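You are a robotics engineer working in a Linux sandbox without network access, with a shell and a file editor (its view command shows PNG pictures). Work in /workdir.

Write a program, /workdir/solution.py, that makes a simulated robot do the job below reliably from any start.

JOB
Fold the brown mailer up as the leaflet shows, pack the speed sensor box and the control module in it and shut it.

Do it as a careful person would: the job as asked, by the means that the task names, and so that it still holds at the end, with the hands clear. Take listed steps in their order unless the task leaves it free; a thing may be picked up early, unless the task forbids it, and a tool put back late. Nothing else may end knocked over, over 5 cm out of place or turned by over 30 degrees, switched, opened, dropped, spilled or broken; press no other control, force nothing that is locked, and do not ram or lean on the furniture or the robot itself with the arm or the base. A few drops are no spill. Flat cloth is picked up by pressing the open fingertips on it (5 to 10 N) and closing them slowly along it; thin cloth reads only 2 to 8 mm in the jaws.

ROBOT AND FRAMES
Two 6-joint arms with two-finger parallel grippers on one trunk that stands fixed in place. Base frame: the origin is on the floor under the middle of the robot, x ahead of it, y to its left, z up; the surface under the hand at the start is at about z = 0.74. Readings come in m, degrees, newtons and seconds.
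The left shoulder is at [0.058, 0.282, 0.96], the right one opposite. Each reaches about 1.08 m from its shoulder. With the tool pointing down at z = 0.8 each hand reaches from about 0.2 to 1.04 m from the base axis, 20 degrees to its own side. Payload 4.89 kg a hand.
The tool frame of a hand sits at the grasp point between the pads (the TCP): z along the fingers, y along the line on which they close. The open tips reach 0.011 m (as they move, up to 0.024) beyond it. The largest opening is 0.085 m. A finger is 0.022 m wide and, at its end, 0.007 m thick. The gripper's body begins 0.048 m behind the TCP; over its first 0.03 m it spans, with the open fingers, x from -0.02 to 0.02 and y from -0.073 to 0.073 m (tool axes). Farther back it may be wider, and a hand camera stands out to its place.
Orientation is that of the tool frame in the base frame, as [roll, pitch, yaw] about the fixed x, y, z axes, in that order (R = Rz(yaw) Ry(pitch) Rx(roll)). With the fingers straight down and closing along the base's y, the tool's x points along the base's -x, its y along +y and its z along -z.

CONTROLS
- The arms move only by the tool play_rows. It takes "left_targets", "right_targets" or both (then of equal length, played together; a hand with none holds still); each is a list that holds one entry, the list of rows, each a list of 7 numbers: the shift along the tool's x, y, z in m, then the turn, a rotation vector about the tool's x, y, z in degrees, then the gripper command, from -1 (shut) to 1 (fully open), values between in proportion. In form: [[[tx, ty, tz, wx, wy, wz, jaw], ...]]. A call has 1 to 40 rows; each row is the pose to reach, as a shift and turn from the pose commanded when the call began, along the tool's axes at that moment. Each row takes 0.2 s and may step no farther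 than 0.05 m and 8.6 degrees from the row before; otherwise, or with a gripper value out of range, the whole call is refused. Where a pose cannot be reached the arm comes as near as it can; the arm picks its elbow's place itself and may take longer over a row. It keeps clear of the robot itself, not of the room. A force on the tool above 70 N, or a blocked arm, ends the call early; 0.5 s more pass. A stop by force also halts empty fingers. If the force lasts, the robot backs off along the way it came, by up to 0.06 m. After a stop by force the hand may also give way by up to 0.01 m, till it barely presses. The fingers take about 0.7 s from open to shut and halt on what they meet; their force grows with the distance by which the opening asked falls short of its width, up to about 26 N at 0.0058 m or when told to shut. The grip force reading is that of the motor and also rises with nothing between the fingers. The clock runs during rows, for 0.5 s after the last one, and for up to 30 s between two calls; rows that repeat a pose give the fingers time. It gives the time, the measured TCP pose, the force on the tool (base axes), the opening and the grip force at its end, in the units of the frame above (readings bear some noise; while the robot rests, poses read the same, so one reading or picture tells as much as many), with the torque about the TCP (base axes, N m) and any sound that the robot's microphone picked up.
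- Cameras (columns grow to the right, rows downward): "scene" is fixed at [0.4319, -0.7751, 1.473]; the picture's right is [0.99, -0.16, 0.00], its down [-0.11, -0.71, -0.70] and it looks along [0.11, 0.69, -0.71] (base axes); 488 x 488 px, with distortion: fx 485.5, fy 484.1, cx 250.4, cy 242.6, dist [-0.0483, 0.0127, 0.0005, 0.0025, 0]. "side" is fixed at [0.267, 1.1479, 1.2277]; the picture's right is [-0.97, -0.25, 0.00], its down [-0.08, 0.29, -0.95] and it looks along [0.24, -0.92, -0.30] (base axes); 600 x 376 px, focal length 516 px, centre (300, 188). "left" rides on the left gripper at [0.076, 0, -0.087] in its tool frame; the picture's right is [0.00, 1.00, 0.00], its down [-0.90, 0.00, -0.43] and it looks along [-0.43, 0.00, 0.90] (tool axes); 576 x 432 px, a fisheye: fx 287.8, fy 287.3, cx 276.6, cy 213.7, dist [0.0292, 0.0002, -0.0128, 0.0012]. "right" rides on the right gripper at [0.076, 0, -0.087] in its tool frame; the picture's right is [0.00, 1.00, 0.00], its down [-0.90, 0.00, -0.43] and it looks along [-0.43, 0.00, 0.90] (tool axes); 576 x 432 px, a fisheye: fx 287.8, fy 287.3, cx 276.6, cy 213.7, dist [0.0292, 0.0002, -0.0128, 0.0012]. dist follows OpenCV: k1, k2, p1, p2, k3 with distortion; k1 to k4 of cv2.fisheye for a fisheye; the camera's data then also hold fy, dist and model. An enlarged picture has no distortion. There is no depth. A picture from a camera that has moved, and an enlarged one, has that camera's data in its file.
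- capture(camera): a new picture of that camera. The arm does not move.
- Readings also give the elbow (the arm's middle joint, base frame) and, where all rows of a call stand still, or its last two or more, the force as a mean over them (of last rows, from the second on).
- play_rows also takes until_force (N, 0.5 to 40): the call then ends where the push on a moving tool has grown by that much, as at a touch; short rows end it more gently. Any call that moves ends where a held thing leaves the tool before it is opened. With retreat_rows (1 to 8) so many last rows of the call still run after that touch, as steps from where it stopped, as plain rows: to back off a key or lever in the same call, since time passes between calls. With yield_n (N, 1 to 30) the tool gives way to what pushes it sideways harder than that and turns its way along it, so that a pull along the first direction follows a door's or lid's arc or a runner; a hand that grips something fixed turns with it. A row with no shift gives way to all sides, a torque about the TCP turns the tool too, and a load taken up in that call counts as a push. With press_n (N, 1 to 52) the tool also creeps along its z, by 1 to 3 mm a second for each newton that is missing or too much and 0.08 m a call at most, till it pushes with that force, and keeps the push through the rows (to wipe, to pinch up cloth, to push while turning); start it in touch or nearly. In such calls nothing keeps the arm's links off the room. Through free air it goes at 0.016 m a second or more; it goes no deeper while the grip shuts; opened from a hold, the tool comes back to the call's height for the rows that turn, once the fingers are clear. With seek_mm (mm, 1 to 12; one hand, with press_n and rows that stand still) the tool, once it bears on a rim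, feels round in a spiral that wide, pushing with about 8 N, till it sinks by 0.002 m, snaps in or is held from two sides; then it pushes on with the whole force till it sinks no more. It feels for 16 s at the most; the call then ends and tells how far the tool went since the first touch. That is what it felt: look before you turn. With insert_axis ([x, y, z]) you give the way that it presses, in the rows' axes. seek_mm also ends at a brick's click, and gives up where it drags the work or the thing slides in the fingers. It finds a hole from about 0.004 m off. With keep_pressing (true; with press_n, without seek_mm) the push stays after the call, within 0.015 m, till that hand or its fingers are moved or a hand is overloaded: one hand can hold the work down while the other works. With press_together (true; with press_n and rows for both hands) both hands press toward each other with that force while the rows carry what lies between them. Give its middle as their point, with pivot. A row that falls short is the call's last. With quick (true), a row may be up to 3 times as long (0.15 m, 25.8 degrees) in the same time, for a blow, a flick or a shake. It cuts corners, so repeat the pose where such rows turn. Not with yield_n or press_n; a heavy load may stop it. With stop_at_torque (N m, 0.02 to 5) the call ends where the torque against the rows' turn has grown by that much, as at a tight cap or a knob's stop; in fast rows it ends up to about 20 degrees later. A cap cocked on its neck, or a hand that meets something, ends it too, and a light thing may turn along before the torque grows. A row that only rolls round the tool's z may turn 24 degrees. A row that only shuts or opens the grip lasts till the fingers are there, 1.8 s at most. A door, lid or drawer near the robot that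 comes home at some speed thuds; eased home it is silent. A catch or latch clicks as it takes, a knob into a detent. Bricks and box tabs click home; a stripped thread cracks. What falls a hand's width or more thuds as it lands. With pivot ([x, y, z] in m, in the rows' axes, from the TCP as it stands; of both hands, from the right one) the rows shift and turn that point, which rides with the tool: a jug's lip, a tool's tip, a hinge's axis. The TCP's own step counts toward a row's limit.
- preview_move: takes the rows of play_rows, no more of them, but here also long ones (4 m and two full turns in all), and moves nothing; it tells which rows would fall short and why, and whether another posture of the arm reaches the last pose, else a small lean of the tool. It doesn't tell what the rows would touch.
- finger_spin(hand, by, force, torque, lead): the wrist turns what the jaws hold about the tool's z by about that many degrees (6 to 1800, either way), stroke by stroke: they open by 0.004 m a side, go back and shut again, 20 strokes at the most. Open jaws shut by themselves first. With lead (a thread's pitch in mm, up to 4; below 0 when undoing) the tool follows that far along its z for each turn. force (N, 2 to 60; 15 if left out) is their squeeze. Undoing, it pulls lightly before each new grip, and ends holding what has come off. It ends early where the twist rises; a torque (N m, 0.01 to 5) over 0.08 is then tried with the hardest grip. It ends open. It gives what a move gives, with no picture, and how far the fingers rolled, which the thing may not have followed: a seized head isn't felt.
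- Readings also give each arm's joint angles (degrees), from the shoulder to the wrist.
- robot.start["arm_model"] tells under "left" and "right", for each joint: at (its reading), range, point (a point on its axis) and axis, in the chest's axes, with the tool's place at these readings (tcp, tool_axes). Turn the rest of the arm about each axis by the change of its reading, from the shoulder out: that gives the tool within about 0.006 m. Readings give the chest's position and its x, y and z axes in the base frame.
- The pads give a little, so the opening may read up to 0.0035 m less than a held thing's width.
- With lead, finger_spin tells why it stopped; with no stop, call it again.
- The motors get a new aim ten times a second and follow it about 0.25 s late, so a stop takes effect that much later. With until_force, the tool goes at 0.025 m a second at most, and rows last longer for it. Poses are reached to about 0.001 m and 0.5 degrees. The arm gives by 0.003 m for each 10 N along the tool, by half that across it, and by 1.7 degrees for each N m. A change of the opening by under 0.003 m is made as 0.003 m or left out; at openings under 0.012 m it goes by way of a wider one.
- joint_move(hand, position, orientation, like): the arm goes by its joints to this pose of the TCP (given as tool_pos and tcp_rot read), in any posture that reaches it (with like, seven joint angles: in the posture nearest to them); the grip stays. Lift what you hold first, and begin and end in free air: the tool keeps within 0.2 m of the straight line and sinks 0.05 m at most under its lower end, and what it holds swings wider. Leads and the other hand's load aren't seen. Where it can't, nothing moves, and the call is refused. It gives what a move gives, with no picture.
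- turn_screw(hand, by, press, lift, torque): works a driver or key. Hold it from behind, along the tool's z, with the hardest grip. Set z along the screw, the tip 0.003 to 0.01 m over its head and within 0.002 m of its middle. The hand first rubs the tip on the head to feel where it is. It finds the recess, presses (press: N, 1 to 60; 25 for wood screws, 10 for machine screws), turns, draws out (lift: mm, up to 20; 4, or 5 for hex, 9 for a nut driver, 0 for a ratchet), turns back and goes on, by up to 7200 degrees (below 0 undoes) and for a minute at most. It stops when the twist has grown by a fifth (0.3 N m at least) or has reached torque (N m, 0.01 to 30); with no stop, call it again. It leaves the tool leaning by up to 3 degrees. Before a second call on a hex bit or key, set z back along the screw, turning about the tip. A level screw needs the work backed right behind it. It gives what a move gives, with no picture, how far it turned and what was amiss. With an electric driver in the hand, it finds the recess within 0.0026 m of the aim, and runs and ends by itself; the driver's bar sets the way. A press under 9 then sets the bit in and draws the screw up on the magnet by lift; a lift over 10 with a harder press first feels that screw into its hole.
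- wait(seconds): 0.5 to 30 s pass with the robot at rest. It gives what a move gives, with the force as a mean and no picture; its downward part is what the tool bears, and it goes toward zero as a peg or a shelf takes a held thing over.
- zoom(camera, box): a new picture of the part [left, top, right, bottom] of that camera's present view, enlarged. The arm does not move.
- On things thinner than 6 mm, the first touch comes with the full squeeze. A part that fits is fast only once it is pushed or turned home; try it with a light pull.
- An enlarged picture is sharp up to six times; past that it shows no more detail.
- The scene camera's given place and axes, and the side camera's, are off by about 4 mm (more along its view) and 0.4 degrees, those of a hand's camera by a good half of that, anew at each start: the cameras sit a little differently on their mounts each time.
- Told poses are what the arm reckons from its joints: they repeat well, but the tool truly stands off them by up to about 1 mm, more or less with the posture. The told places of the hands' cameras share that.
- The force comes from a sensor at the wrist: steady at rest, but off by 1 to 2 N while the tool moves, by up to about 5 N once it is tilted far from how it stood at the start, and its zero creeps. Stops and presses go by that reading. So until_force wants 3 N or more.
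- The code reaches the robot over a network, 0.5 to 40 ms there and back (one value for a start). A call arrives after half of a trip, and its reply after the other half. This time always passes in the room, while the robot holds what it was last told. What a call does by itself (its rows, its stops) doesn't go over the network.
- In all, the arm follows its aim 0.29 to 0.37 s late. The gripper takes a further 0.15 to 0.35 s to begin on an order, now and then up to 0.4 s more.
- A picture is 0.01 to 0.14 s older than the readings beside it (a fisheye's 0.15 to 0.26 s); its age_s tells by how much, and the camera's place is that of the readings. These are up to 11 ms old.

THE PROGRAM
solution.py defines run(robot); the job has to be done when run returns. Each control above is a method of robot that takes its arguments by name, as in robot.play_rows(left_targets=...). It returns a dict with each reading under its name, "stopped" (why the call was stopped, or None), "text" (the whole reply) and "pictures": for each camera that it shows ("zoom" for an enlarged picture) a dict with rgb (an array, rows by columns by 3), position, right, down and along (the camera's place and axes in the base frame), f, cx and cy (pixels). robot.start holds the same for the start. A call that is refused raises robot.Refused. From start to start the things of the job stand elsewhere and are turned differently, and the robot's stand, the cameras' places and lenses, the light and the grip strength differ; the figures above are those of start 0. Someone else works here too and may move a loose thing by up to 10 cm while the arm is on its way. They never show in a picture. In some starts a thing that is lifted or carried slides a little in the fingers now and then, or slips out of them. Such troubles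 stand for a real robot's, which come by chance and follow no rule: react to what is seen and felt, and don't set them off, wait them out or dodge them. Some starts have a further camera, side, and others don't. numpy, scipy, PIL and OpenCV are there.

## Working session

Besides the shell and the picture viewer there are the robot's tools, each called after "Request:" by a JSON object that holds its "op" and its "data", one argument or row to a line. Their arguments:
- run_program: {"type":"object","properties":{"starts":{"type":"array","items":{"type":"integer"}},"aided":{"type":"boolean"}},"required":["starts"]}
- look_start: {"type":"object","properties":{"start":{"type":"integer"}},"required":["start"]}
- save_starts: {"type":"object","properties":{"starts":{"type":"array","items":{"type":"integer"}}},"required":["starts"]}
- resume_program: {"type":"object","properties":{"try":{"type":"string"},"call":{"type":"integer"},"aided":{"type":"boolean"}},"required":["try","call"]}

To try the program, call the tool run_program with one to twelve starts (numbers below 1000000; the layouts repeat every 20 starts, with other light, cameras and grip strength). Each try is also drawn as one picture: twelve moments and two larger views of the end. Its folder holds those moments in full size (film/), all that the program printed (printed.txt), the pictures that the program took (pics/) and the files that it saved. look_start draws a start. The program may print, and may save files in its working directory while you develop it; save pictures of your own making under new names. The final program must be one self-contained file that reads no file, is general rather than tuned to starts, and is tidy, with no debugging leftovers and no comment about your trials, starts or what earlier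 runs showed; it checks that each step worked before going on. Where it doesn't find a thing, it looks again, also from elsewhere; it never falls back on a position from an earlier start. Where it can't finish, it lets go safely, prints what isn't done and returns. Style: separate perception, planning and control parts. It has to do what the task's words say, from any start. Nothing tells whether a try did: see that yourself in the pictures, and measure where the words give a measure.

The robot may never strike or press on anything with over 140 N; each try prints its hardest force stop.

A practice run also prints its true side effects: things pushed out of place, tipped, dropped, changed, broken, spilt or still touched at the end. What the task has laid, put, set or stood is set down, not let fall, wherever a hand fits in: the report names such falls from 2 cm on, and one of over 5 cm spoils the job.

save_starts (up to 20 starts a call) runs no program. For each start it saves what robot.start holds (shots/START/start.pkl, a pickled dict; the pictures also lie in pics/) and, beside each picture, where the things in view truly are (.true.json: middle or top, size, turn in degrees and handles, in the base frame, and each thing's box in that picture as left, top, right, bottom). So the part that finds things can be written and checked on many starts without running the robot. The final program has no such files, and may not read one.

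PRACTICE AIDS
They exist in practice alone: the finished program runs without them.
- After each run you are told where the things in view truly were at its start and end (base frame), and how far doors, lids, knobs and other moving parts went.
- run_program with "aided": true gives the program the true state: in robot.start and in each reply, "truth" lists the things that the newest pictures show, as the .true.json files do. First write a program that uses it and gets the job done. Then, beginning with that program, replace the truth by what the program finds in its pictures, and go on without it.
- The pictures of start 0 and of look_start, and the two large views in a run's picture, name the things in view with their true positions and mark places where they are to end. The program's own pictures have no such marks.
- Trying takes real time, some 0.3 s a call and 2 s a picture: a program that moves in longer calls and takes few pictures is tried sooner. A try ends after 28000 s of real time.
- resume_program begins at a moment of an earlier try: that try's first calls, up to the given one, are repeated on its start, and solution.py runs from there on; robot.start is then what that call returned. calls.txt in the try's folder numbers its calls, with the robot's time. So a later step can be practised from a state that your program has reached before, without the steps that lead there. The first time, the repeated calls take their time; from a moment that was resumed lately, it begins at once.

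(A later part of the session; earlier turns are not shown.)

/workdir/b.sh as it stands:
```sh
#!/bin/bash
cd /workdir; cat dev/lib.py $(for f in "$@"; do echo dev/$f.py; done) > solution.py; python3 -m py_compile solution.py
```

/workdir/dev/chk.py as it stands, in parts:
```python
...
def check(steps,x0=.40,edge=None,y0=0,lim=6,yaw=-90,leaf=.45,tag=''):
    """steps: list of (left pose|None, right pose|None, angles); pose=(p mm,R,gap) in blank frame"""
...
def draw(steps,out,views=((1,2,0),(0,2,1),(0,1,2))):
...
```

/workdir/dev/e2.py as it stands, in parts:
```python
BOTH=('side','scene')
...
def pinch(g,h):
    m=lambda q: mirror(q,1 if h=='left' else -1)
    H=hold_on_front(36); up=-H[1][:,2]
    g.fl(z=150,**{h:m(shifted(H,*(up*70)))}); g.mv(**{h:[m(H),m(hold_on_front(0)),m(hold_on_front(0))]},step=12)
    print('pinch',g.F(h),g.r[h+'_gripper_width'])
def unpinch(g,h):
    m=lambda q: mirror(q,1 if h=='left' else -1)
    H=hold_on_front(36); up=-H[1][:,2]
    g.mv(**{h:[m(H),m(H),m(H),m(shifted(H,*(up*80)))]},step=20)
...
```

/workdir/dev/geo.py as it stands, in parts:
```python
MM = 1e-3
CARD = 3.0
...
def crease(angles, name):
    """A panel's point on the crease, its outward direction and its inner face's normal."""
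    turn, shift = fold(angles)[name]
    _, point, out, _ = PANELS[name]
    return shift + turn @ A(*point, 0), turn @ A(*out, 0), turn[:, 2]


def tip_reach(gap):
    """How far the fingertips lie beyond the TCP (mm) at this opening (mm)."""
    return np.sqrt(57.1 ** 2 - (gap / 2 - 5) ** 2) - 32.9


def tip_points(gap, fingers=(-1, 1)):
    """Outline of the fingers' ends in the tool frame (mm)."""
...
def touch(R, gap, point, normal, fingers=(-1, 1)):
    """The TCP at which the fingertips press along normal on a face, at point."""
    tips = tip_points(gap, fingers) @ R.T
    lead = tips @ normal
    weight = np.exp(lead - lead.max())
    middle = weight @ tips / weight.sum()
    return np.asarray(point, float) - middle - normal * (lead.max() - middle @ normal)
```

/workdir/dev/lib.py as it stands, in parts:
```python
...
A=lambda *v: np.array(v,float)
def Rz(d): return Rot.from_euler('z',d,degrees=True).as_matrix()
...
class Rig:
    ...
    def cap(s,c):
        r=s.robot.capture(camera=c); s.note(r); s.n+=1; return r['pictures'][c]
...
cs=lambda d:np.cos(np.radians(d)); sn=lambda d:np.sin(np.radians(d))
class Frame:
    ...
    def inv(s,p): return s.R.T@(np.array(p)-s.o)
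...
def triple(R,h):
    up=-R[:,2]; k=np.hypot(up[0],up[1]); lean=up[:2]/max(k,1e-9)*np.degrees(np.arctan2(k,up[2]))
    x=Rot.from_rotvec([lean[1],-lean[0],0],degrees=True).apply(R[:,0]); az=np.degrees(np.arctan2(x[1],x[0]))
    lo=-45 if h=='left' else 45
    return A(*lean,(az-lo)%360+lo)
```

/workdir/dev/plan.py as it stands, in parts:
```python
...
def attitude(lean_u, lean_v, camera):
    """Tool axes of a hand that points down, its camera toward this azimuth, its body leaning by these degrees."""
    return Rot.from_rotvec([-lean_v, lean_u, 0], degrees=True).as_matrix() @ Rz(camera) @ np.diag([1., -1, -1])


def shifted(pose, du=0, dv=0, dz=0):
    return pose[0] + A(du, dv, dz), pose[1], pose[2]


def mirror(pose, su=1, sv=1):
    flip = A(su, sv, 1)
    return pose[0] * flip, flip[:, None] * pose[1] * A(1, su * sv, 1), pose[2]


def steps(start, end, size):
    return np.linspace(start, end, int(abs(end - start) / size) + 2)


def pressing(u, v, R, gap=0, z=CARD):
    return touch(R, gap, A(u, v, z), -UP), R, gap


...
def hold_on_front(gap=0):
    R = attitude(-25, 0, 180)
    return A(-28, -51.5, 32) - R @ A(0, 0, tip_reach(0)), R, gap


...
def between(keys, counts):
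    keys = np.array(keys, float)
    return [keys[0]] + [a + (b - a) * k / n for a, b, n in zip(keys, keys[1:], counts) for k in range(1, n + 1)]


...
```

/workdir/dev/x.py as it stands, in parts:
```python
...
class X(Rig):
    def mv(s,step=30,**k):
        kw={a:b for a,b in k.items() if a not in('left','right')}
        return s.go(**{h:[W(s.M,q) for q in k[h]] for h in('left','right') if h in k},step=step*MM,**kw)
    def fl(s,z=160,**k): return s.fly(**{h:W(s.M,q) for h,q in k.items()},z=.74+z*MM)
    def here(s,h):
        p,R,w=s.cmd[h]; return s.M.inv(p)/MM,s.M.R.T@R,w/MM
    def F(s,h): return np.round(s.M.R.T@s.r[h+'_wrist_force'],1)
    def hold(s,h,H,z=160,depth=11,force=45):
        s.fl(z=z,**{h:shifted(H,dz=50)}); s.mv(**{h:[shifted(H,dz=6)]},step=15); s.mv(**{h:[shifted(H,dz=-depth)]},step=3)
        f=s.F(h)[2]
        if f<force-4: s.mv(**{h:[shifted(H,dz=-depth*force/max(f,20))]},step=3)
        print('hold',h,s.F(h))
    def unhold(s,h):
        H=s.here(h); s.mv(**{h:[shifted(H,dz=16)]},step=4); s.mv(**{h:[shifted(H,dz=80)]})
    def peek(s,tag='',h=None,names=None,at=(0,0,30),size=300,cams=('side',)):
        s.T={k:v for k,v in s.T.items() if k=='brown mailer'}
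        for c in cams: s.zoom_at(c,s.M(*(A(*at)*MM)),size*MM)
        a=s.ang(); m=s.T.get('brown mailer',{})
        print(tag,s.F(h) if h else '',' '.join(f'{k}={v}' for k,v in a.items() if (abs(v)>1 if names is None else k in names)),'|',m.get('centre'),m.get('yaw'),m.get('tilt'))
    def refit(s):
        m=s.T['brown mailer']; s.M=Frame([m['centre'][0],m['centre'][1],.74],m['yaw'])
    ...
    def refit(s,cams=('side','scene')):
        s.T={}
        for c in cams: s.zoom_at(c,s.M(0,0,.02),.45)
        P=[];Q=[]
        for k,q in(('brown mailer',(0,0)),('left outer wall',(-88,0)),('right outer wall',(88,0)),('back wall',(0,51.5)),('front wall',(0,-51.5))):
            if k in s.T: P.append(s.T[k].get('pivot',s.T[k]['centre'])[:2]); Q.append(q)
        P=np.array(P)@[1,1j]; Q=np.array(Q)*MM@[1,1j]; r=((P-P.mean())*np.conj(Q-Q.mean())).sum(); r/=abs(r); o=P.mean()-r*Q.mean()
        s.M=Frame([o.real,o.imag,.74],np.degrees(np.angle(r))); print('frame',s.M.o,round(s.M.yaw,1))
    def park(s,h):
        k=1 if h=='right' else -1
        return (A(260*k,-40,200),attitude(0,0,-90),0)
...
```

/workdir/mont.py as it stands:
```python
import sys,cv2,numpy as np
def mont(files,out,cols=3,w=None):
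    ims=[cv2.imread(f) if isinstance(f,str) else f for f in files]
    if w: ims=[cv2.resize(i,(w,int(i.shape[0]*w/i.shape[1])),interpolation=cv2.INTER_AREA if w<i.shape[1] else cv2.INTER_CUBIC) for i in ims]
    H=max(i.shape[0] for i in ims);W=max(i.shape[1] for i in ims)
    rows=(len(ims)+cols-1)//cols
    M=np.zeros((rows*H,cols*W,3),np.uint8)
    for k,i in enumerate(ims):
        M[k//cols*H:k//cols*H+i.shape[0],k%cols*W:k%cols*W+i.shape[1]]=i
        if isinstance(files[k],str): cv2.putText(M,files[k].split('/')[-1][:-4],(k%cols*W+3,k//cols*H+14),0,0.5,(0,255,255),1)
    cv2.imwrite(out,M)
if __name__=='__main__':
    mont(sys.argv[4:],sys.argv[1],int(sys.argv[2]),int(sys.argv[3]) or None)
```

```bash
cd /workdir
cat >> dev/plan.py <<'E'


BOX = {'front': 90, 'back': 90, **{s + n: 90 for s in 'LR' for n in ('outer', 'top', 'inner', 'frontear', 'backear')}}


def under_lid(a):
    """Shut fingers on the inner face of the lid, which stands at this angle."""
    R = attitude(35, np.interp(a, [-70, 10], [0, -30]), -90)
    point, out, normal = crease({**BOX, 'lid': a}, 'lid')
    return touch(R, 0, point + 68 * out + normal * CARD / 2 + A(40, 0, 0), -normal), R, 0


def across_lid(lid):
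    """Tool axes that point in from the right within the lid's plane and close across it."""
    point, out, normal = crease({**BOX, 'lid': lid}, 'lid')
    along = -cs(38) * A(1, 0, 0) - sn(38) * out
    return np.column_stack([np.cross(normal, along), normal, along]), point, out, normal


def hold_on_lid_side(lid, gap=0, offset=0):
    R, point, out, normal = across_lid(lid)
    return point + 60 * out + A(54, 0, 0) + normal * offset - R[:, 2] * tip_reach(0), R, gap


def wing_path(lid):
    """The front finger sweeps the right wing round; the other one comes to lie behind the lid."""
    R, _, _, inward = across_lid(lid)
    path = []
    for a in steps(-20, 150, 8):
        point, out, normal = crease({**BOX, 'lid': lid, 'Rwing': a}, 'Rwing')
        rise = crease({**BOX, 'lid': lid}, 'lid')[1]
        contact = point + 60 * rise + np.interp(a, [60, 150], [36, 30]) * out - normal * CARD / 2
        gap = 44
        for _ in range(5):
            p = touch(R, gap, contact, normal, (1,))
            if a > 95:
                gap += (p - point) @ inward - gap / 2 + CARD / 2 + np.interp(a, [95, 130], [5, 0])
        path.append(((p, R, gap), a))
    return path


def on_tuck(lid, a):
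    point, out, normal = crease({**BOX, 'lid': lid, 'tuck': a}, 'tuck')
    R = attitude(30, np.interp(lid + a, [0, 90], [30, 0]), -90)
    return touch(R, 0, point + 38 * out - normal * CARD / 2 + A(30, 0, 0), normal), R, 0


def hold_on_side():
    return pressing(-86, 0, attitude(-35, 0, 180), 50, 63.3)


def shut_path():
    """The back finger brings the lid down; the front one presses the tuck flap in until it is behind the front wall."""
    keys = [  # lid, tuck flap, the back finger's distance from the flap, lean, opening
        (-45, 60, 22, 20, 80), (0, 60, 24, 5, 80), (35, 60, 26, -10, 76), (45, 85, 30, -22, 0), (53, 114, 31, -24, 0),
        (66, 108, 29, -22, 0), (72, 102, 26, -15, 62), (92, 90, 16, -5, 66)]
    path = []
    for k, (lid, tuck, back, lean, gap) in enumerate(between(keys, (7, 6, 3, 5, 4, 2, 5))):
        angles = {**BOX, 'lid': lid, 'tuck': tuck}
        R = attitude(15, lean, 0)
        behind = 1 if R[1, 1] > 0 else -1
        point, out, normal = crease(angles, 'lid')
        corner, _, inward = crease(angles, 'tuck')
        for _ in range(12):
            p = touch(R, gap, point + (100 - back) * out - normal * CARD / 2 + A(20, 0, 0), normal, (behind,))
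            if 13 < k <= 25:
                gap = np.clip(gap + ((tip_points(gap, (-behind,)) @ R.T + p - corner) @ inward).max() + CARD / 2, 0, 76)
        path.append(((p, R, gap), angles))
    return path
E
cat > dev/t1.py <<'E'
from chk import *
exec(open('/workdir/dev/plan.py').read())
L=-30; B={**BOX,'lid':L,'tuck':31}; ml=lambda q:mirror(q,-1)
for x0 in(.345,.545):
    check([(hold_on_front(3),under_lid(a),{**B,'lid':a}) for a in steps(12,-68,8)],x0,tag='back',lim=1)
    check([(ml(hold_on_lid_side(L,3)),p,{**B,'Rwing':a}) for p,a in wing_path(L)],x0,tag='wing',lim=4)
    check([(ml(p),hold_on_lid_side(L,6,1.5),{**B,'Rwing':178,'Lwing':a}) for p,a in wing_path(L)],x0,tag='wing2',lim=1)
    check([(ml(hold_on_lid_side(L,6,1.5)),on_tuck(L,a),{**B,'Rwing':95,'Lwing':178,'tuck':a}) for a in steps(10,120,8)],x0,tag='tuck',lim=4)
    check([(hold_on_side(),p,{**a,'Rwing':95,'Lwing':95}) for p,a in shut_path()],x0,tag='shut',lim=4)
print([(*p[0].round().astype(int).tolist(),round(p[2])) for p,a in wing_path(L)[::3]],hold_on_lid_side(L)[0],triple(Rz(-90)@hold_on_lid_side(L)[1],'right'))
P=shut_path(); print([(round(a['lid']),*p[0][1:].round().astype(int).tolist(),round(p[2])) for p,a in P[11:]])
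draw([(None,p,a) for p,a in [P[i] for i in(2,13,16,21,25,32)]],'/workdir/v/b.png',views=((1,2,0),))
im=cv2.imread('/workdir/v/b.png'); cv2.imwrite('/workdir/v/a.png',np.vstack([np.hstack(np.split(im,6)[:3]),np.hstack(np.split(im,6)[3:])]))
E
cd dev; python t1.py
```

```text
back x0 0.345 l.link+|front:1@0 l.link-|front:1@0 l.pad+|front:0@0 l.pad-|front:-0@0 r.coupler+|tuck:-1@0 r.knuckle+|tuck:-1@0 r.link+|tuck:-1@0 r.pad+|lid:1@0 r.pad-|lid:1@0 r.palm|tuck:-1@0
wing x0 0.345 l.knuckle+|Lwing:1@0 l.knuckle+|lid:3@0 l.knuckle-|Lwing:1@0 l.knuckle-|lid:3@0 l.link+|Lwing:1@0 l.link+|lid:1@0 l.link+|tuck:3@0 l.link-|Lwing:1@0 l.link-|lid:1@0 l.link-|tuck:3@0 l.pad+|Lwing:-0@0 l.pad+|lid:-0@0 l.pad-|Lwing:-0@0 l.pad-|lid:-0@0 r.fback+|Rwing:-1@1 r.link-|Rwing:2@22 r.link-|lid:1@22 r.pad+|Rwing:0@22 r.pad-|Rwing:0@22 r.pad-|lid:-0@22
wing2 x0 0.345 l.fback-|Lwing:-1@1 l.pad+|Lwing:0@22 l.pad+|lid:-0@22 l.pad-|Lwing:0@22 r.link-|lid:1@0 r.pad-|Rwing:0@0 r.pad-|lid:-0@0
tuck x0 0.345 l.coupler-|tuck:4@11 l.fback-|tuck:4@14 l.knuckle+|Lwing:4@0 l.knuckle+|lid:3@0 l.knuckle-|tuck:1@14 l.link+|Lwing:2@0 l.link+|lid:1@0 l.link+|tuck:3@0 l.link-|lid:4@0 l.link-|tuck:2@10 l.pad+|Lwing:0@0 l.pad+|lid:-0@0 l.pad-|Lwing:2@0 l.pad-|lid:3@0 l.pad-|tuck:2@14 r.fback-|tuck:3@13 r.pad+|tuck:0@0 r.pad-|tuck:-0@14
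shut x0 0.345 l.fback+|Lwing:-1@12 l.fback+|lid:-1@15 l.fback-|Lwing:-1@27 l.fback-|lid:-1@29 l.pad+|Linner:3@0 l.pad+|Louter:2@0 l.pad+|Ltop:1@0 l.pad+|Lwing:-1@16 l.pad+|lid:-1@19 l.pad-|Linner:3@0 l.pad-|Louter:2@0 l.pad-|Ltop:1@0 l.pad-|Lwing:-1@17 l.pad-|lid:-1@30 r.fback-|lid:-1@0 r.fback-|tuck:-1@0 r.knuckle-|tuck:0@0 r.link-|tuck:-1@0 r.pad+|tuck:-0@26 r.pad-|lid:-1@4 r.pad-|tuck:-1@3 r.palm|tuck:-1@3
back x0 0.545 l.link+|front:1@0 l.link-|front:1@0 l.pad+|front:0@0 l.pad-|front:-0@0 r.coupler+|tuck:-1@0 r.knuckle+|tuck:-1@0 r.link+|tuck:-1@0 r.pad+|lid:1@0 r.pad-|lid:1@0 r.palm|tuck:-1@0
wing x0 0.545 l.knuckle+|Lwing:1@0 l.knuckle+|lid:3@0 l.knuckle-|Lwing:1@0 l.knuckle-|lid:3@0 l.link+|Lwing:1@0 l.link+|lid:1@0 l.link+|tuck:3@0 l.link-|Lwing:1@0 l.link-|lid:1@0 l.link-|tuck:3@0 l.pad+|Lwing:-0@0 l.pad+|lid:-0@0 l.pad-|Lwing:-0@0 l.pad-|lid:-0@0 r.fback+|Rwing:-1@1 r.link-|Rwing:2@22 r.link-|lid:1@22 r.pad+|Rwing:0@22 r.pad-|Rwing:0@22 r.pad-|lid:-0@22
wing2 x0 0.545 l.fback-|Lwing:-1@1 l.pad+|Lwing:0@22 l.pad+|lid:-0@22 l.pad-|Lwing:0@22 r.link-|lid:1@0 r.pad-|Rwing:0@0 r.pad-|lid:-0@0
tuck x0 0.545 l.coupler-|tuck:4@11 l.fback-|tuck:4@14 l.knuckle+|Lwing:4@0 l.knuckle+|lid:3@0 l.knuckle-|tuck:1@14 l.link+|Lwing:2@0 l.link+|lid:1@0 l.link+|tuck:3@0 l.link-|lid:4@0 l.link-|tuck:2@10 l.pad+|Lwing:0@0 l.pad+|lid:-0@0 l.pad-|Lwing:2@0 l.pad-|lid:3@0 l.pad-|tuck:2@14 r.fback-|tuck:3@13 r.pad+|tuck:0@0 r.pad-|tuck:-0@14
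shut x0 0.545 l.fback+|Lwing:-1@12 l.fback+|lid:-1@15 l.fback-|Lwing:-1@27 l.fback-|lid:-1@29 l.pad+|Linner:3@0 l.pad+|Louter:2@0 l.pad+|Ltop:1@0 l.pad+|Lwing:-1@16 l.pad+|lid:-1@19 l.pad-|Linner:3@0 l.pad-|Louter:2@0 l.pad-|Ltop:1@0 l.pad-|Lwing:-1@17 l.pad-|lid:-1@30 r.fback-|lid:-1@0 r.fback-|tuck:-1@0 r.knuckle-|tuck:0@0 r.link-|tuck:-1@0 r.pad+|tuck:-0@26 r.pad-|lid:-1@4 r.pad-|tuck:-1@3 r.palm|tuck:-1@3
[(116, 130, 100, 44), (124, 114, 102, 44), (128, 99, 108, 44), (123, 87, 116, 44), (111, 80, 120, 44), (98, 74, 125, 38), (86, 73, 125, 32), (77, 77, 124, 22)] [ 72.897   88.882  126.0475] [ 21.0239 -53.8188 255.1087]
[(23, -16, 140, 77), (29, -23, 136, 77), (35, -29, 130, 76), (38, -32, 124, 76), (42, -35, 118, 76), (45, -37, 111, 76), (47, -38, 109, 76), (48, -34, 114, 61), (50, -32, 116, 51), (51, -30, 117, 44), (53, -29, 117, 39), (56, -31, 115, 38), (60, -33, 113, 36), (63, -35, 110, 35), (66, -37, 107, 34), (69, -38, 107, 31), (72, -53, 96, 62), (76, -57, 93, 63), (80, -60, 89, 64), (84, -63, 85, 64), (88, -67, 80, 65), (92, -70, 75, 66)]
```

View /workdir/v/a.png

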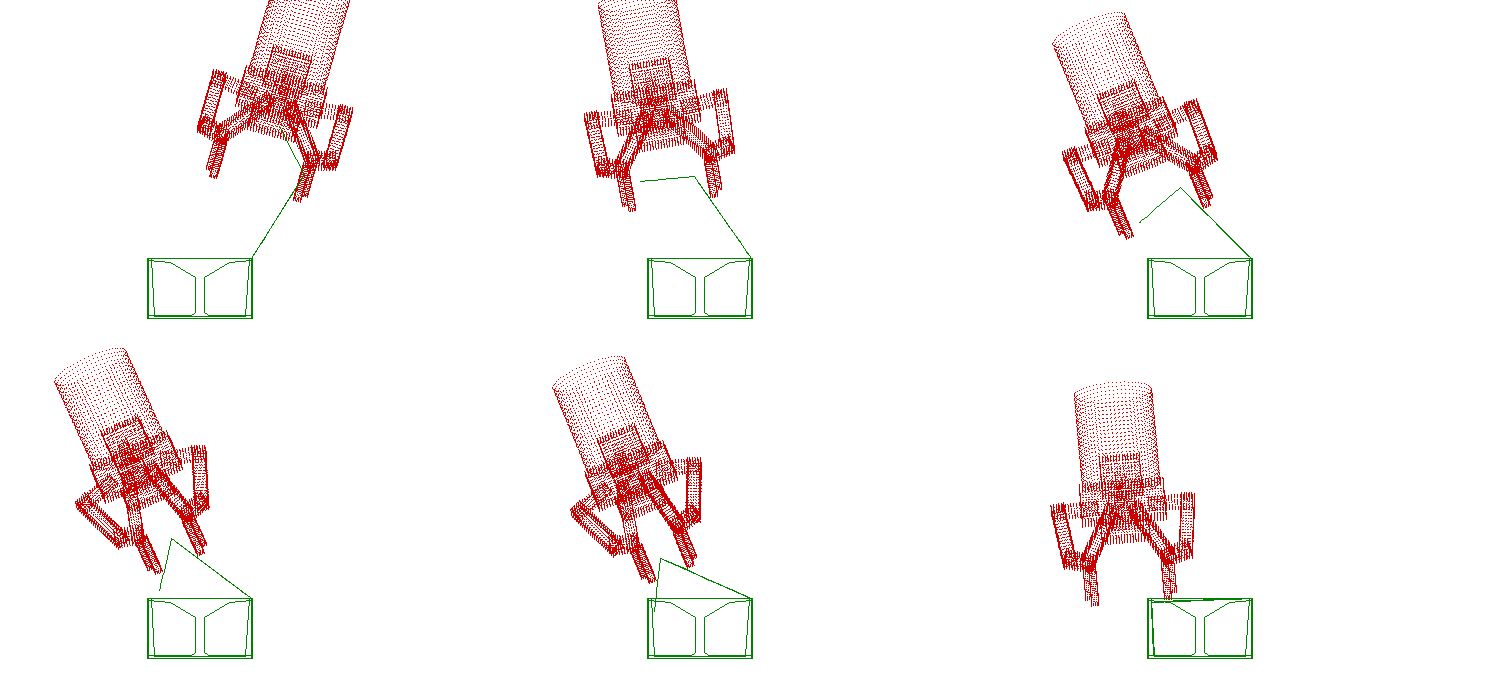

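```bash
cd /workdir; python - <<'E'
s=open('dev/plan.py').read()
s=s.replace("R = attitude(35, np.interp(a, [-70, 10], [0, -30]), -90)","R = attitude(40, np.interp(a, [-70, 10], [0, -36]), -90)").replace("normal * CARD / 2 + A(40, 0, 0), -normal)","normal * CARD / 2 + A(50, 0, 0), -normal)")
s=s.replace("    return pressing(-86, 0, attitude(-35, 0, 180), 50, 63.3)","    R = attitude(-22, 0, 180)\n    return A(-89.5, 0, 63.3) - R @ A(-1.5, 0, tip_reach(50)), R, 50")
a=s.index("        (-45, 60, 22, 20, 80)"); b=s.index("        angles = {**BOX, 'lid': lid, 'tuck': tuck}")
s=s[:a]+'''        (-45, 60, 10, 25, 80), (0, 60, 14, 25, 80), (30, 60, 20, 22, 80), (40, 62, 22, 14, 56), (46, 88, 27, -8, 0),
        (53, 114, 31, -24, 0), (67, 107, 29, -22, 0), (73, 102, 26, -15, 45), (92, 90, 18, -5, 50)]
    path = []
    for k, (lid, tuck, back, lean, gap) in enumerate(between(keys, (7, 5, 3, 4, 4, 4, 2, 5))):
'''+s[b:]
s=s.replace("if 13 < k <= 25:","if 15 < k <= 27:")
s+='''

def over_item(middle, camera, width, top):
    """Upright fingers across an item's middle, reaching 9 mm below its top."""
    return A(*middle[:2], top - 9 + tip_reach(width)), attitude(0, 0, camera), width
'''
open('dev/plan.py','w').write(s)
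E
cat > dev/t1.py <<'E'
from chk import *
exec(open('/workdir/dev/plan.py').read())
L=-30; B={**BOX,'lid':L,'tuck':31}; ml=lambda q:mirror(q,-1)
for x0 in(.345,.545):
    check([(hold_on_front(3),under_lid(a),{**B,'lid':min(a,2)}) for a in steps(12,-68,8)],x0,tag='back',lim=0.5)
    check([(hold_on_side(),p,{**a,'lid':max(L,a['lid']),'Rwing':95,'Lwing':95}) for p,a in shut_path()],x0,tag='shut',lim=3)
for w,top in((50,21+12),(54,21+12),(46,39)):
  for v in(-8,-4,0):
    check([(None,over_item((0,v),0,w,top),B)],.4,tag=f'pack {w} {v}',lim=4)
P=shut_path(); print([(round(a['lid']),*p[0][1:].round().astype(int).tolist(),round(p[2])) for p,a in P[11:]])
E
cd dev; python t1.py; tail -1 ../runs/033_start0/calls.txt
```

```text
back x0 0.345 l.pad+|front:0@0 l.pad-|front:-0@0
shut x0 0.345 l.pad+|Louter:2@0 l.pad+|Ltop:1@0 l.pad-|Louter:2@0 l.pad-|Ltop:1@0 r.fback+|tuck:1@28 r.link+|tuck:1@0 r.pad+|lid:-1@28 r.pad+|tuck:-1@28 r.pad-|lid:-0@3 r.pad-|tuck:1@3
back x0 0.545 l.pad+|front:0@0 l.pad-|front:-0@0
shut x0 0.545 l.pad+|Louter:2@0 l.pad+|Ltop:1@0 l.pad-|Louter:2@0 l.pad-|Ltop:1@0 r.fback+|tuck:1@28 r.link+|tuck:1@0 r.pad+|lid:-1@28 r.pad+|tuck:-1@28 r.pad-|lid:-0@3 r.pad-|tuck:1@3
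pack 50 -8 x0 0.4 r.knuckle+|front:3@0
pack 50 -4 x0 0.4 r.coupler-|lid:1@0 r.knuckle+|front:4@0 r.knuckle-|lid:1@0
pack 50 0 x0 0.4 r.coupler-|lid:-1@0 r.knuckle-|lid:-1@0
pack 54 -8 x0 0.4 r.coupler-|lid:3@0 r.fback+|front:3@0 r.knuckle+|front:2@0 r.knuckle-|lid:3@0
pack 54 -4 x0 0.4 r.coupler-|lid:-1@0 r.knuckle+|front:3@0 r.knuckle-|lid:-1@0
pack 54 0 x0 0.4 r.coupler-|lid:-1@0 r.knuckle-|lid:-1@0
pack 46 -8 x0 0.4 
pack 46 -4 x0 0.4 
pack 46 0 x0 0.4 r.coupler-|lid:2@0 r.knuckle-|lid:2@0
[(24, -12, 164, 80), (30, -19, 159, 80), (33, -19, 155, 72), (37, -20, 152, 64), (40, -20, 148, 56), (42, -19, 145, 48), (43, -22, 140, 49), (44, -25, 136, 49), (46, -27, 131, 49), (48, -28, 127, 47), (50, -28, 124, 44), (51, -29, 121, 41), (53, -29, 117, 39), (56, -32, 115, 38), (60, -34, 112, 36), (64, -36, 109, 35), (67, -37, 106, 34), (70, -34, 108, 22), (73, -46, 100, 45), (77, -49, 97, 46), (81, -52, 93, 47), (84, -55, 89, 48), (88, -57, 84, 49), (92, -60, 79, 50)]
473 413.4 s zoom
```

```bash
cd /workdir; sed -i 's/(67, 107, 29, -22, 0), (73/(67, 107, 29, -22, 34), (73/; s/(-45, 60, 10, 25, 80), (0, 60/(-58, 60, 8, 28, 80), (0, 60/; s/between(keys, (7, 5, 3, 4, 4, 4, 2, 5))/between(keys, (7, 5, 3, 4, 4, 4, 2, 5))/' dev/plan.py
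cat > dev/e4.py <<'E'
def lid_back(g):
    q=under_lid(12); pk=lambda t: g.peek(t,'right',names=('lid','tuckflap'),cams=BOTH,size=400)
    g.fl(z=150,right=shifted(q,du=110,dz=20)); g.mv(right=[q]); g.mv(right=[under_lid(a) for a in steps(12,-86,6)]); pk('bent')
    g.mv(right=[under_lid(a) for a in steps(-80,-25,8)]); g.mv(right=[shifted(under_lid(-25),du=110,dz=20)]); pk('rel')
def pack(g,h,name,w,z):
    t=g.T0[name]; c=g.M.inv(A(*t['centre']))/MM; yaw=t['yaw']-g.M.yaw; end=180 if h=='left' else 0
    cam=(yaw-end+90)%180-90+end; print(name,t['size'],c.round(),cam)
    q=over_item(c,cam,w,18); o=(q[0],q[1],80); s=(q[0],q[1],w-5)
    g.fl(z=150,**{h:shifted(o,dz=40)}); g.mv(**{h:[o]},step=12); g.mv(**{h:[s]}); print('grip',g.r[h+'_gripper_width'],g.r[h+'_gripper_force'])
    q=over_item((0,-5),end,w,z); s=(q[0],q[1],w-5)
    g.fl(z=170,**{h:shifted(s,dz=70)}); g.mv(**{h:[s]},step=12); print('in',g.F(h),g.r[h+'_gripper_width'])
    o=(q[0],q[1],w+5); g.mv(**{h:[o]}); g.mv(**{h:[shifted(o,dz=90)]},step=20); g.fl(z=200,**{h:g.park(h)})
def exp(g):
    g.refit(); g.cap('scene'); g.cap('side'); g.T0=dict(g.T)
    pinch(g,'left'); lid_back(g); unpinch(g,'left'); g.fl(left=g.park('left'),right=g.park('right'),z=200); g.refit()
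    pack(g,'left','speed sensor box',46,31); pack(g,'right','control module',50,41); g.peek('end',cams=BOTH,size=400)
E
./b.sh geo plan x e2 e4
```

```text
(no output)
```

Request:
{"op": "resume_program", "data": {
  "try": "033_start0",
  "call": 473,
  "aided": true
}}

```text
start 0: the program ran to its end; ended at 479 s after 47 calls; force stops 0; side effects: none; picture: runs/034_start0/film.png
truly, at the start (base frame, m): brown mailer middle [0.51, 0.011, 0.741], turned -92.0 degrees; speed sensor box middle [0.476, 0.281, 0.749], turned -130.0 degrees; brown mailer inside top [0.514, 0.01, 0.743], turned -92.0 degrees; control module middle [0.516, -0.385, 0.749], turned 117.0 degrees; brown mailer left inner wall middle [0.517, 0.195, 0.741], turned to -0.0 degrees (shut 90.0, open 0.0); brown mailer left wall top middle [0.516, 0.162, 0.741], turned to -0.0 degrees (shut 90.0, open 0.0); brown mailer left back ear middle [0.594, 0.115, 0.741], turned to 0.0 degrees (shut 90.0, open 0.0); brown mailer left outer wall middle [0.515, 0.129, 0.741], turned to -0.0 degrees (shut 90.0, open 0.0); brown mailer left lid wing middle [0.675, 0.103, 0.741], turned to 0.0 degrees (shut 90.0, open 0.0); brown mailer left front ear middle [0.434, 0.121, 0.741], turned to -0.0 degrees (shut 90.0, open 0.0); brown mailer right inner wall middle [0.502, -0.174, 0.741], turned to -0.0 degrees (shut 90.0, open 0.0); brown mailer back wall middle [0.591, 0.007, 0.741], turned to -0.0 degrees (shut 90.0, open 0.0); brown mailer lid middle [0.671, 0.004, 0.741], turned to -0.0 degrees (shut 90.0, open 0.0); brown mailer right wall top middle [0.504, -0.141, 0.741], turned to -0.0 degrees (shut 90.0, open 0.0); brown mailer tuck flap middle [0.747, 0.001, 0.741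], turned to -0.0 degrees (shut 90.0, open 0.0); brown mailer right back ear middle [0.585, -0.1, 0.741], turned to 0.0 degrees (shut 90.0, open 0.0)
truly, at the end (base frame, m): brown mailer middle [0.41, 0.01, 0.741], turned -89.0 degrees; speed sensor box middle [0.404, 0.009, 0.752], turned -90.0 degrees; brown mailer inside top [0.414, 0.01, 0.743], turned -89.0 degrees; control module middle [0.406, 0.009, 0.77], turned 91.0 degrees; brown mailer right wall top middle [0.411, -0.075, 0.801], turned to 92.4 degrees (shut 90.0, open 0.0); brown mailer left wall top middle [0.408, 0.095, 0.801], turned to 93.4 degrees (shut 90.0, open 0.0); brown mailer left lid wing middle [0.493, 0.11, 0.839], turned to 0.1 degrees (shut 90.0, open 0.0); brown mailer right lid wing middle [0.497, -0.088, 0.839], turned to 0.1 degrees (shut 90.0, open 0.0); brown mailer right outer wall middle [0.411, -0.079, 0.772], turned to 89.5 degrees (shut 90.0, open 0.0); brown mailer left outer wall middle [0.408, 0.098, 0.772], turned to 89.5 degrees (shut 90.0, open 0.0); brown mailer left front ear middle [0.379, 0.094, 0.77], turned to 89.4 degrees (shut 90.0, open 0.0); brown mailer right inner wall middle [0.411, -0.072, 0.772], turned to 86.9 degrees (shut 90.0, open 0.0); brown mailer left inner wall middle [0.408, 0.091, 0.772], turned to 85.9 degrees (shut 90.0, open 0.0); brown mailer right back ear middle [0.441, -0.075, 0.77], turned to 89.4 degrees (shut 90.0, open 0.0); brown mailer left back ear middle [0.437, 0.095, 0.77], turned to 89.4 degrees (shut 90.0, open 0.0); brown mailer lid middle [0.495, 0.011, 0.839], turned to -40.7 degrees (shut 90.0, open 0.0)
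truly, parts that move: brown mailer left inner wall turns from 90 (shut) to 0 (open) degrees: -0 at the start, -0 to 85.9 on the way, 85.9 at the end; brown mailer left wall top turns from 90 (shut) to 0 (open) degrees: -0 at the start, -0 to 93.5 on the way, 93.4 at the end; brown mailer left back ear turns from 90 (shut) to 0 (open) degrees: 0 at the start, 0 to 89.4 on the way, 89.4 at the end; brown mailer left outer wall turns from 90 (shut) to 0 (open) degrees: -0 at the start, -0 to 89.6 on the way, 89.5 at the end; brown mailer left lid wing turns from 90 (shut) to 0 (open) degrees: 0 at the start, 0 to 0.1 on the way, 0.1 at the end; brown mailer left front ear turns from 90 (shut) to 0 (open) degrees: -0 at the start, -0 to 89.5 on the way, 89.4 at the end; brown mailer right inner wall turns from 90 (shut) to 0 (open) degrees: -0 at the start, -0 to 138.1 on the way, 86.9 at the end; brown mailer back wall turns from 90 (shut) to 0 (open) degrees: -0 at the start, -0 to 89.4 on the way, 89.1 at the end
frame [0.411 0.01  0.74 ] -88.7
pinch [ 0.4  0.2 -1.1] 0.0029
bent [-2.2 -2.   2. ] lid=-80.0 tuckflap=30.4 | [0.41, 0.01, 0.742] -88.0 0
rel [-3.1 -0.8 -0.5]  | [0.41, 0.01, 0.742] -89.0 0
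frame [0.4097 0.0097 0.74  ] -89.0
speed sensor box [0.1, 0.046, 0.018] [-270.   71.    9.] 139.02897806892082
grip 0.0452 16.1
in [-0.2 -0.2 -0.7] 0.0452
control module [0.089, 0.05, 0.018] [396. 100.   9.] 26.02897806892082
grip 0.05 19.9
in [-0.  -1.2  0. ] 0.05
end  Lbackear=89.4 Lfrontear=89.4 Linner=85.9 Louter=89.5 Lwalltop=93.4 Rbackear=89.4 Rfrontear=89.4 Rinner=86.9 Router=89.5 Rwalltop=92.4 | [0.41, 0.01, 0.741] -89.0 0
```

```bash
cd /workdir; tail -1 runs/034_start0/calls.txt; cat > dev/e5.py <<'E'
def wings(g,L):
    ml=lambda q:mirror(q,-1); names=('lid','tuckflap','Rlidwing','Llidwing')
    pk=lambda t,h: g.peek(f"{t} {g.r['left_gripper_width']} {g.r['right_gripper_width']}",h,names=names,cams=BOTH,size=400,at=(0,50,80))
    out=lambda q,d: shifted(q,*(-q[1][:,2]*d))
    H=hold_on_lid_side(L,44); P=wing_path(L)
    g.fl(z=200,left=ml(out(H,100)),right=out(P[0][0],70)); g.mv(left=[ml(H),ml(hold_on_lid_side(L,0))],step=15); pk('pinch','left')
    for h,m in(('right',lambda q:q),('left',ml)):
        g.mv(**{h:[m(P[0][0])]},step=20)
        g.mv(**{h:[m(p) for p,a in P if a<95]}); pk('90',h)
        g.mv(**{h:[m(p) for p,a in P if a>=95]}); pk('150',h)
        g.mv(**{h:[m(hold_on_lid_side(L,6,1.5)),m(hold_on_lid_side(L,0,1.5))]},step=4); pk('sq',h)
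        if h=='right':
            g.mv(left=[ml(H)]); g.mv(left=[ml(out(H,85)),ml(out(P[0][0],60))])
    g.mv(right=[p for p,a in P[::-1] if a>70]); g.mv(right=[out(g.here('right'),80)]); pk('rel','right')
    q=on_tuck(L,5); g.fl(z=220,right=out(q,40)); g.mv(right=[on_tuck(L,a) for a in steps(5,122,7)]); pk('tuck','right')
    g.mv(right=[on_tuck(L,a) for a in steps(115,40,10)]); g.mv(right=[shifted(g.here('right'),du=100,dz=30)]); pk('rel','right')
    g.mv(left=[ml(p) for p,a in P[::-1] if a>70]); g.mv(left=[out(g.here('left'),80)]); pk('rel','left')
def shut(g):
    names=('lid','tuckflap','Rlidwing','Llidwing')
    pk=lambda t: g.peek(f"{t} {g.F('left')} {g.r['right_gripper_width']}",'right',names=names,cams=BOTH,size=400,at=(0,20,60))
    g.hold('left',hold_on_side(),z=200,depth=8,force=24)
    P=shut_path(); g.fl(z=240,right=shifted(P[0][0],dz=70)); g.mv(right=[P[0][0]],step=20); lo=1
    for hi in(13,20,24,28,30,35):
        g.mv(right=[p for p,a in P[lo:hi]]); lo=hi; pk(f"{P[hi-1][1]['lid']:.0f} {P[hi-1][1]['tuck']:.0f}")
    g.mv(right=[shifted(P[-1][0],dz=-4)],step=2); pk('press')
    g.mv(right=[shifted(P[-1][0],dz=70)],step=10); pk('rel'); g.unhold('left')
    g.fl(left=g.park('left'),right=g.park('right'),z=220); g.robot.wait(seconds=5); pk('end')
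def exp(g):
    g.refit(); wings(g,-41); g.refit(); shut(g)
E
./b.sh geo plan x e2 e5
```

```text
520 479.4 s zoom
```

Request:
{"op": "resume_program", "data": {
  "try": "034_start0",
  "call": 520,
  "aided": true
}}

```text
start 0: the program ran to its end; ended at 576 s after 127 calls; force stops 0; side effects: none; picture: runs/035_start0/film.png
truly, at the start (base frame, m): brown mailer middle [0.51, 0.011, 0.741], turned -92.0 degrees; speed sensor box middle [0.476, 0.281, 0.749], turned -130.0 degrees; brown mailer inside top [0.514, 0.01, 0.743], turned -92.0 degrees; control module middle [0.516, -0.385, 0.749], turned 117.0 degrees; brown mailer left inner wall middle [0.517, 0.195, 0.741], turned to -0.0 degrees (shut 90.0, open 0.0); brown mailer left wall top middle [0.516, 0.162, 0.741], turned to -0.0 degrees (shut 90.0, open 0.0); brown mailer left back ear middle [0.594, 0.115, 0.741], turned to 0.0 degrees (shut 90.0, open 0.0); brown mailer left outer wall middle [0.515, 0.129, 0.741], turned to -0.0 degrees (shut 90.0, open 0.0); brown mailer left lid wing middle [0.675, 0.103, 0.741], turned to 0.0 degrees (shut 90.0, open 0.0); brown mailer left front ear middle [0.434, 0.121, 0.741], turned to -0.0 degrees (shut 90.0, open 0.0); brown mailer right inner wall middle [0.502, -0.174, 0.741], turned to -0.0 degrees (shut 90.0, open 0.0); brown mailer back wall middle [0.591, 0.007, 0.741], turned to -0.0 degrees (shut 90.0, open 0.0); brown mailer lid middle [0.671, 0.004, 0.741], turned to -0.0 degrees (shut 90.0, open 0.0); brown mailer right wall top middle [0.504, -0.141, 0.741], turned to -0.0 degrees (shut 90.0, open 0.0); brown mailer tuck flap middle [0.747, 0.001, 0.741], turned to -0.0 degrees (shut 90.0, open 0.0); brown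 mailer right back ear middle [0.585, -0.1, 0.741], turned to 0.0 degrees (shut 90.0, open 0.0)
truly, at the end (base frame, m): brown mailer middle [0.405, 0.016, 0.741], turned -96.0 degrees; speed sensor box middle [0.399, 0.017, 0.752], turned -97.0 degrees; brown mailer inside top [0.409, 0.016, 0.743], turned -96.0 degrees; control module middle [0.401, 0.016, 0.77], turned 84.0 degrees; brown mailer right wall top middle [0.396, -0.069, 0.801], turned to 92.3 degrees (shut 90.0, open 0.0); brown mailer left wall top middle [0.414, 0.101, 0.801], turned to 93.3 degrees (shut 90.0, open 0.0); brown mailer right outer wall middle [0.395, -0.072, 0.772], turned to 89.5 degrees (shut 90.0, open 0.0); brown mailer right inner wall middle [0.396, -0.065, 0.772], turned to 87.0 degrees (shut 90.0, open 0.0); brown mailer left outer wall middle [0.414, 0.104, 0.772], turned to 89.5 degrees (shut 90.0, open 0.0); brown mailer right back ear middle [0.424, -0.072, 0.77], turned to 89.5 degrees (shut 90.0, open 0.0); brown mailer right lid wing middle [0.398, -0.056, 0.778], turned to 103.2 degrees (shut 90.0, open 0.0); brown mailer left inner wall middle [0.414, 0.097, 0.772], turned to 86.0 degrees (shut 90.0, open 0.0); brown mailer left lid wing middle [0.414, 0.087, 0.778], turned to 103.3 degrees (shut 90.0, open 0.0); brown mailer lid middle [0.405, 0.016, 0.799], turned to 91.4 degrees (shut 90.0, open 0.0); brown mailer front wall middle [0.353, 0.022, 0.771], turned to 89.2 degrees (shut 90.0, open 0.0); brown mailer tuck flap middle [0.356, 0.021, 0.77], turned to 88.2 degrees (shut 90.0, open 0.0)
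truly, parts that move: brown mailer left inner wall turns from 90 (shut) to 0 (open) degrees: -0 at the start, -0 to 86 on the way, 86 at the end; brown mailer left wall top turns from 90 (shut) to 0 (open) degrees: -0 at the start, -0 to 93.5 on the way, 93.3 at the end; brown mailer left back ear turns from 90 (shut) to 0 (open) degrees: 0 at the start, 0 to 89.8 on the way, 89.5 at the end; brown mailer left outer wall turns from 90 (shut) to 0 (open) degrees: -0 at the start, -0 to 90.3 on the way, 89.5 at the end; brown mailer left lid wing turns from 90 (shut) to 0 (open) degrees: 0 at the start, 0 to 172 on the way, 103.3 at the end; brown mailer left front ear turns from 90 (shut) to 0 (open) degrees: -0 at the start, -0 to 89.8 on the way, 89.4 at the end; brown mailer right inner wall turns from 90 (shut) to 0 (open) degrees: -0 at the start, -0 to 87 on the way, 87 at the end; brown mailer back wall turns from 90 (shut) to 0 (open) degrees: -0 at the start, -0 to 91.3 on the way, 91.2 at the end
40.4 Rlidwing=0.1 tuckflap=30.4 | [0.41, 0.01, 0.741] -89.0 0
90 0.0032 0.0448 [ 0.6  1.7 -0.1] Llidwing=1.1 lid=-40.8 Rlidwing=87.3 tuckflap=30.4 | [0.408, 0.011, 0.742] -90.0 0
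150 0.0032 0.0167 [2.1 0.9 0.6] Llidwing=0.5 lid=-40.7 Rlidwing=151.2 tuckflap=30.4 | [0.409, 0.011, 0.742] -89.0 0
sq 0.0029 0.0068 [ 0.5 -2.8  0.3] Llidwing=0.3 lid=-41.7 Rlidwing=172.0 tuckflap=30.4 | [0.412, 0.009, 0.743] -89.0 1
90 0.0445 0.0068 [-1.4  0.1 -2.3] Llidwing=90.3 lid=-43.0 Rlidwing=172.0 tuckflap=30.4 | [0.414, 0.009, 0.744] -88.0 2
150 0.016 0.0068 [-3.5  0.9 -2.6] Llidwing=154.6 lid=-42.7 Rlidwing=172.0 tuckflap=30.4 | [0.414, 0.009, 0.744] -88.0 2
sq 0.0072 0.0068 [-0.7 -2.3 -1.7] Llidwing=172.0 lid=-43.7 Rlidwing=172.0 tuckflap=30.4 | [0.417, 0.014, 0.745] -90.0 3
rel 0.0072 0.0435 [-1.4  0.4  0.9] Llidwing=172.0 lid=-41.1 Rlidwing=103.5 tuckflap=30.4 | [0.413, 0.019, 0.745] -92.0 2
tuck 0.0097 0.0 [-2.6  5.1  5.5] Llidwing=172.0 lid=-36.1 Rlidwing=103.5 tuckflap=115.6 | [0.414, 0.02, 0.742] -95.0 1
rel 0.0076 0.0 [-1.1  0.8  0.5] Llidwing=172.0 lid=-41.3 Rlidwing=103.5 tuckflap=59.0 | [0.412, 0.021, 0.745] -93.0 2
rel 0.0441 0.0 [ 1.1 -0.9 -2.3] Llidwing=103.7 lid=-37.7 Rlidwing=103.5 tuckflap=59.0 | [0.411, 0.018, 0.741] -93.0 0
frame [0.4109 0.018  0.74  ] -93.3
hold left [-0.4 -1.6 19.7]
30 60 [-0.6 -1.2 19.5] 0.0804 [-0.5  1.7  1.4] Llidwing=103.4 lid=27.6 Rlidwing=103.4 tuckflap=59.0 | [0.41, 0.018, 0.741] -93.0 0
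46 88 [-0.7 -1.  19.1] 0.0488 [-1.1 -1.4  1.9] Llidwing=103.3 lid=45.5 Rlidwing=103.3 tuckflap=86.9 | [0.41, 0.018, 0.741] -93.0 0
53 114 [-0.6 -1.   2.6] 0.0395 [-1.5 -2.5  3. ] Llidwing=103.3 lid=52.2 Rlidwing=103.3 tuckflap=110.7 | [0.412, 0.017, 0.741] -93.0 0
67 107 [-0.3 -0.4 -0.1] 0.0348 [-1.  -0.1  1.7] Llidwing=103.3 lid=65.2 Rlidwing=103.3 tuckflap=105.6 | [0.412, 0.018, 0.741] -93.0 0
73 102 [-0.4 -0.9  2.1] 0.0456 [-1.6  0.1  1.1] Llidwing=103.3 lid=71.1 Rlidwing=103.3 tuckflap=103.3 | [0.408, 0.017, 0.741] -94.0 0
92 90 [ 0.3 -0.3  1.7] 0.0496 [-0.8  2.2  4.2] Llidwing=103.3 lid=91.4 Rlidwing=103.2 tuckflap=88.2 | [0.405, 0.016, 0.741] -96.0 0
press [ 0.3 -0.5  1.5] 0.0503 [ 0.2  1.  12.7] Llidwing=103.3 lid=91.4 Rlidwing=103.2 tuckflap=88.2 | [0.405, 0.016, 0.741] -96.0 0
rel [ 0.1 -0.2  1.2] 0.0488 [-1.2 -1.  -0.2] Llidwing=103.3 lid=91.4 Rlidwing=103.2 tuckflap=88.2 | [0.405, 0.016, 0.741] -96.0 0
SHORT left 7.0 1.2
end [-0.1 -0.1  0.9] 0.0 [-0.5 -0.2  0.5] Llidwing=103.3 lid=91.4 Rlidwing=103.2 | [0.405, 0.016, 0.741] -96.0 0
```

```bash
cd /workdir
F=($(ls runs/035_start0/pics/*zoom.png)); n=${#F[@]}; python mont.py v/a.png 4 400 ${F[$((n-18))]} ${F[$((n-16))]} ${F[$((n-14))]} ${F[$((n-2))]} ${F[$((n-17))]} ${F[$((n-15))]} ${F[$((n-13))]} ${F[$((n-1))]}
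```

```text
(no output)
```

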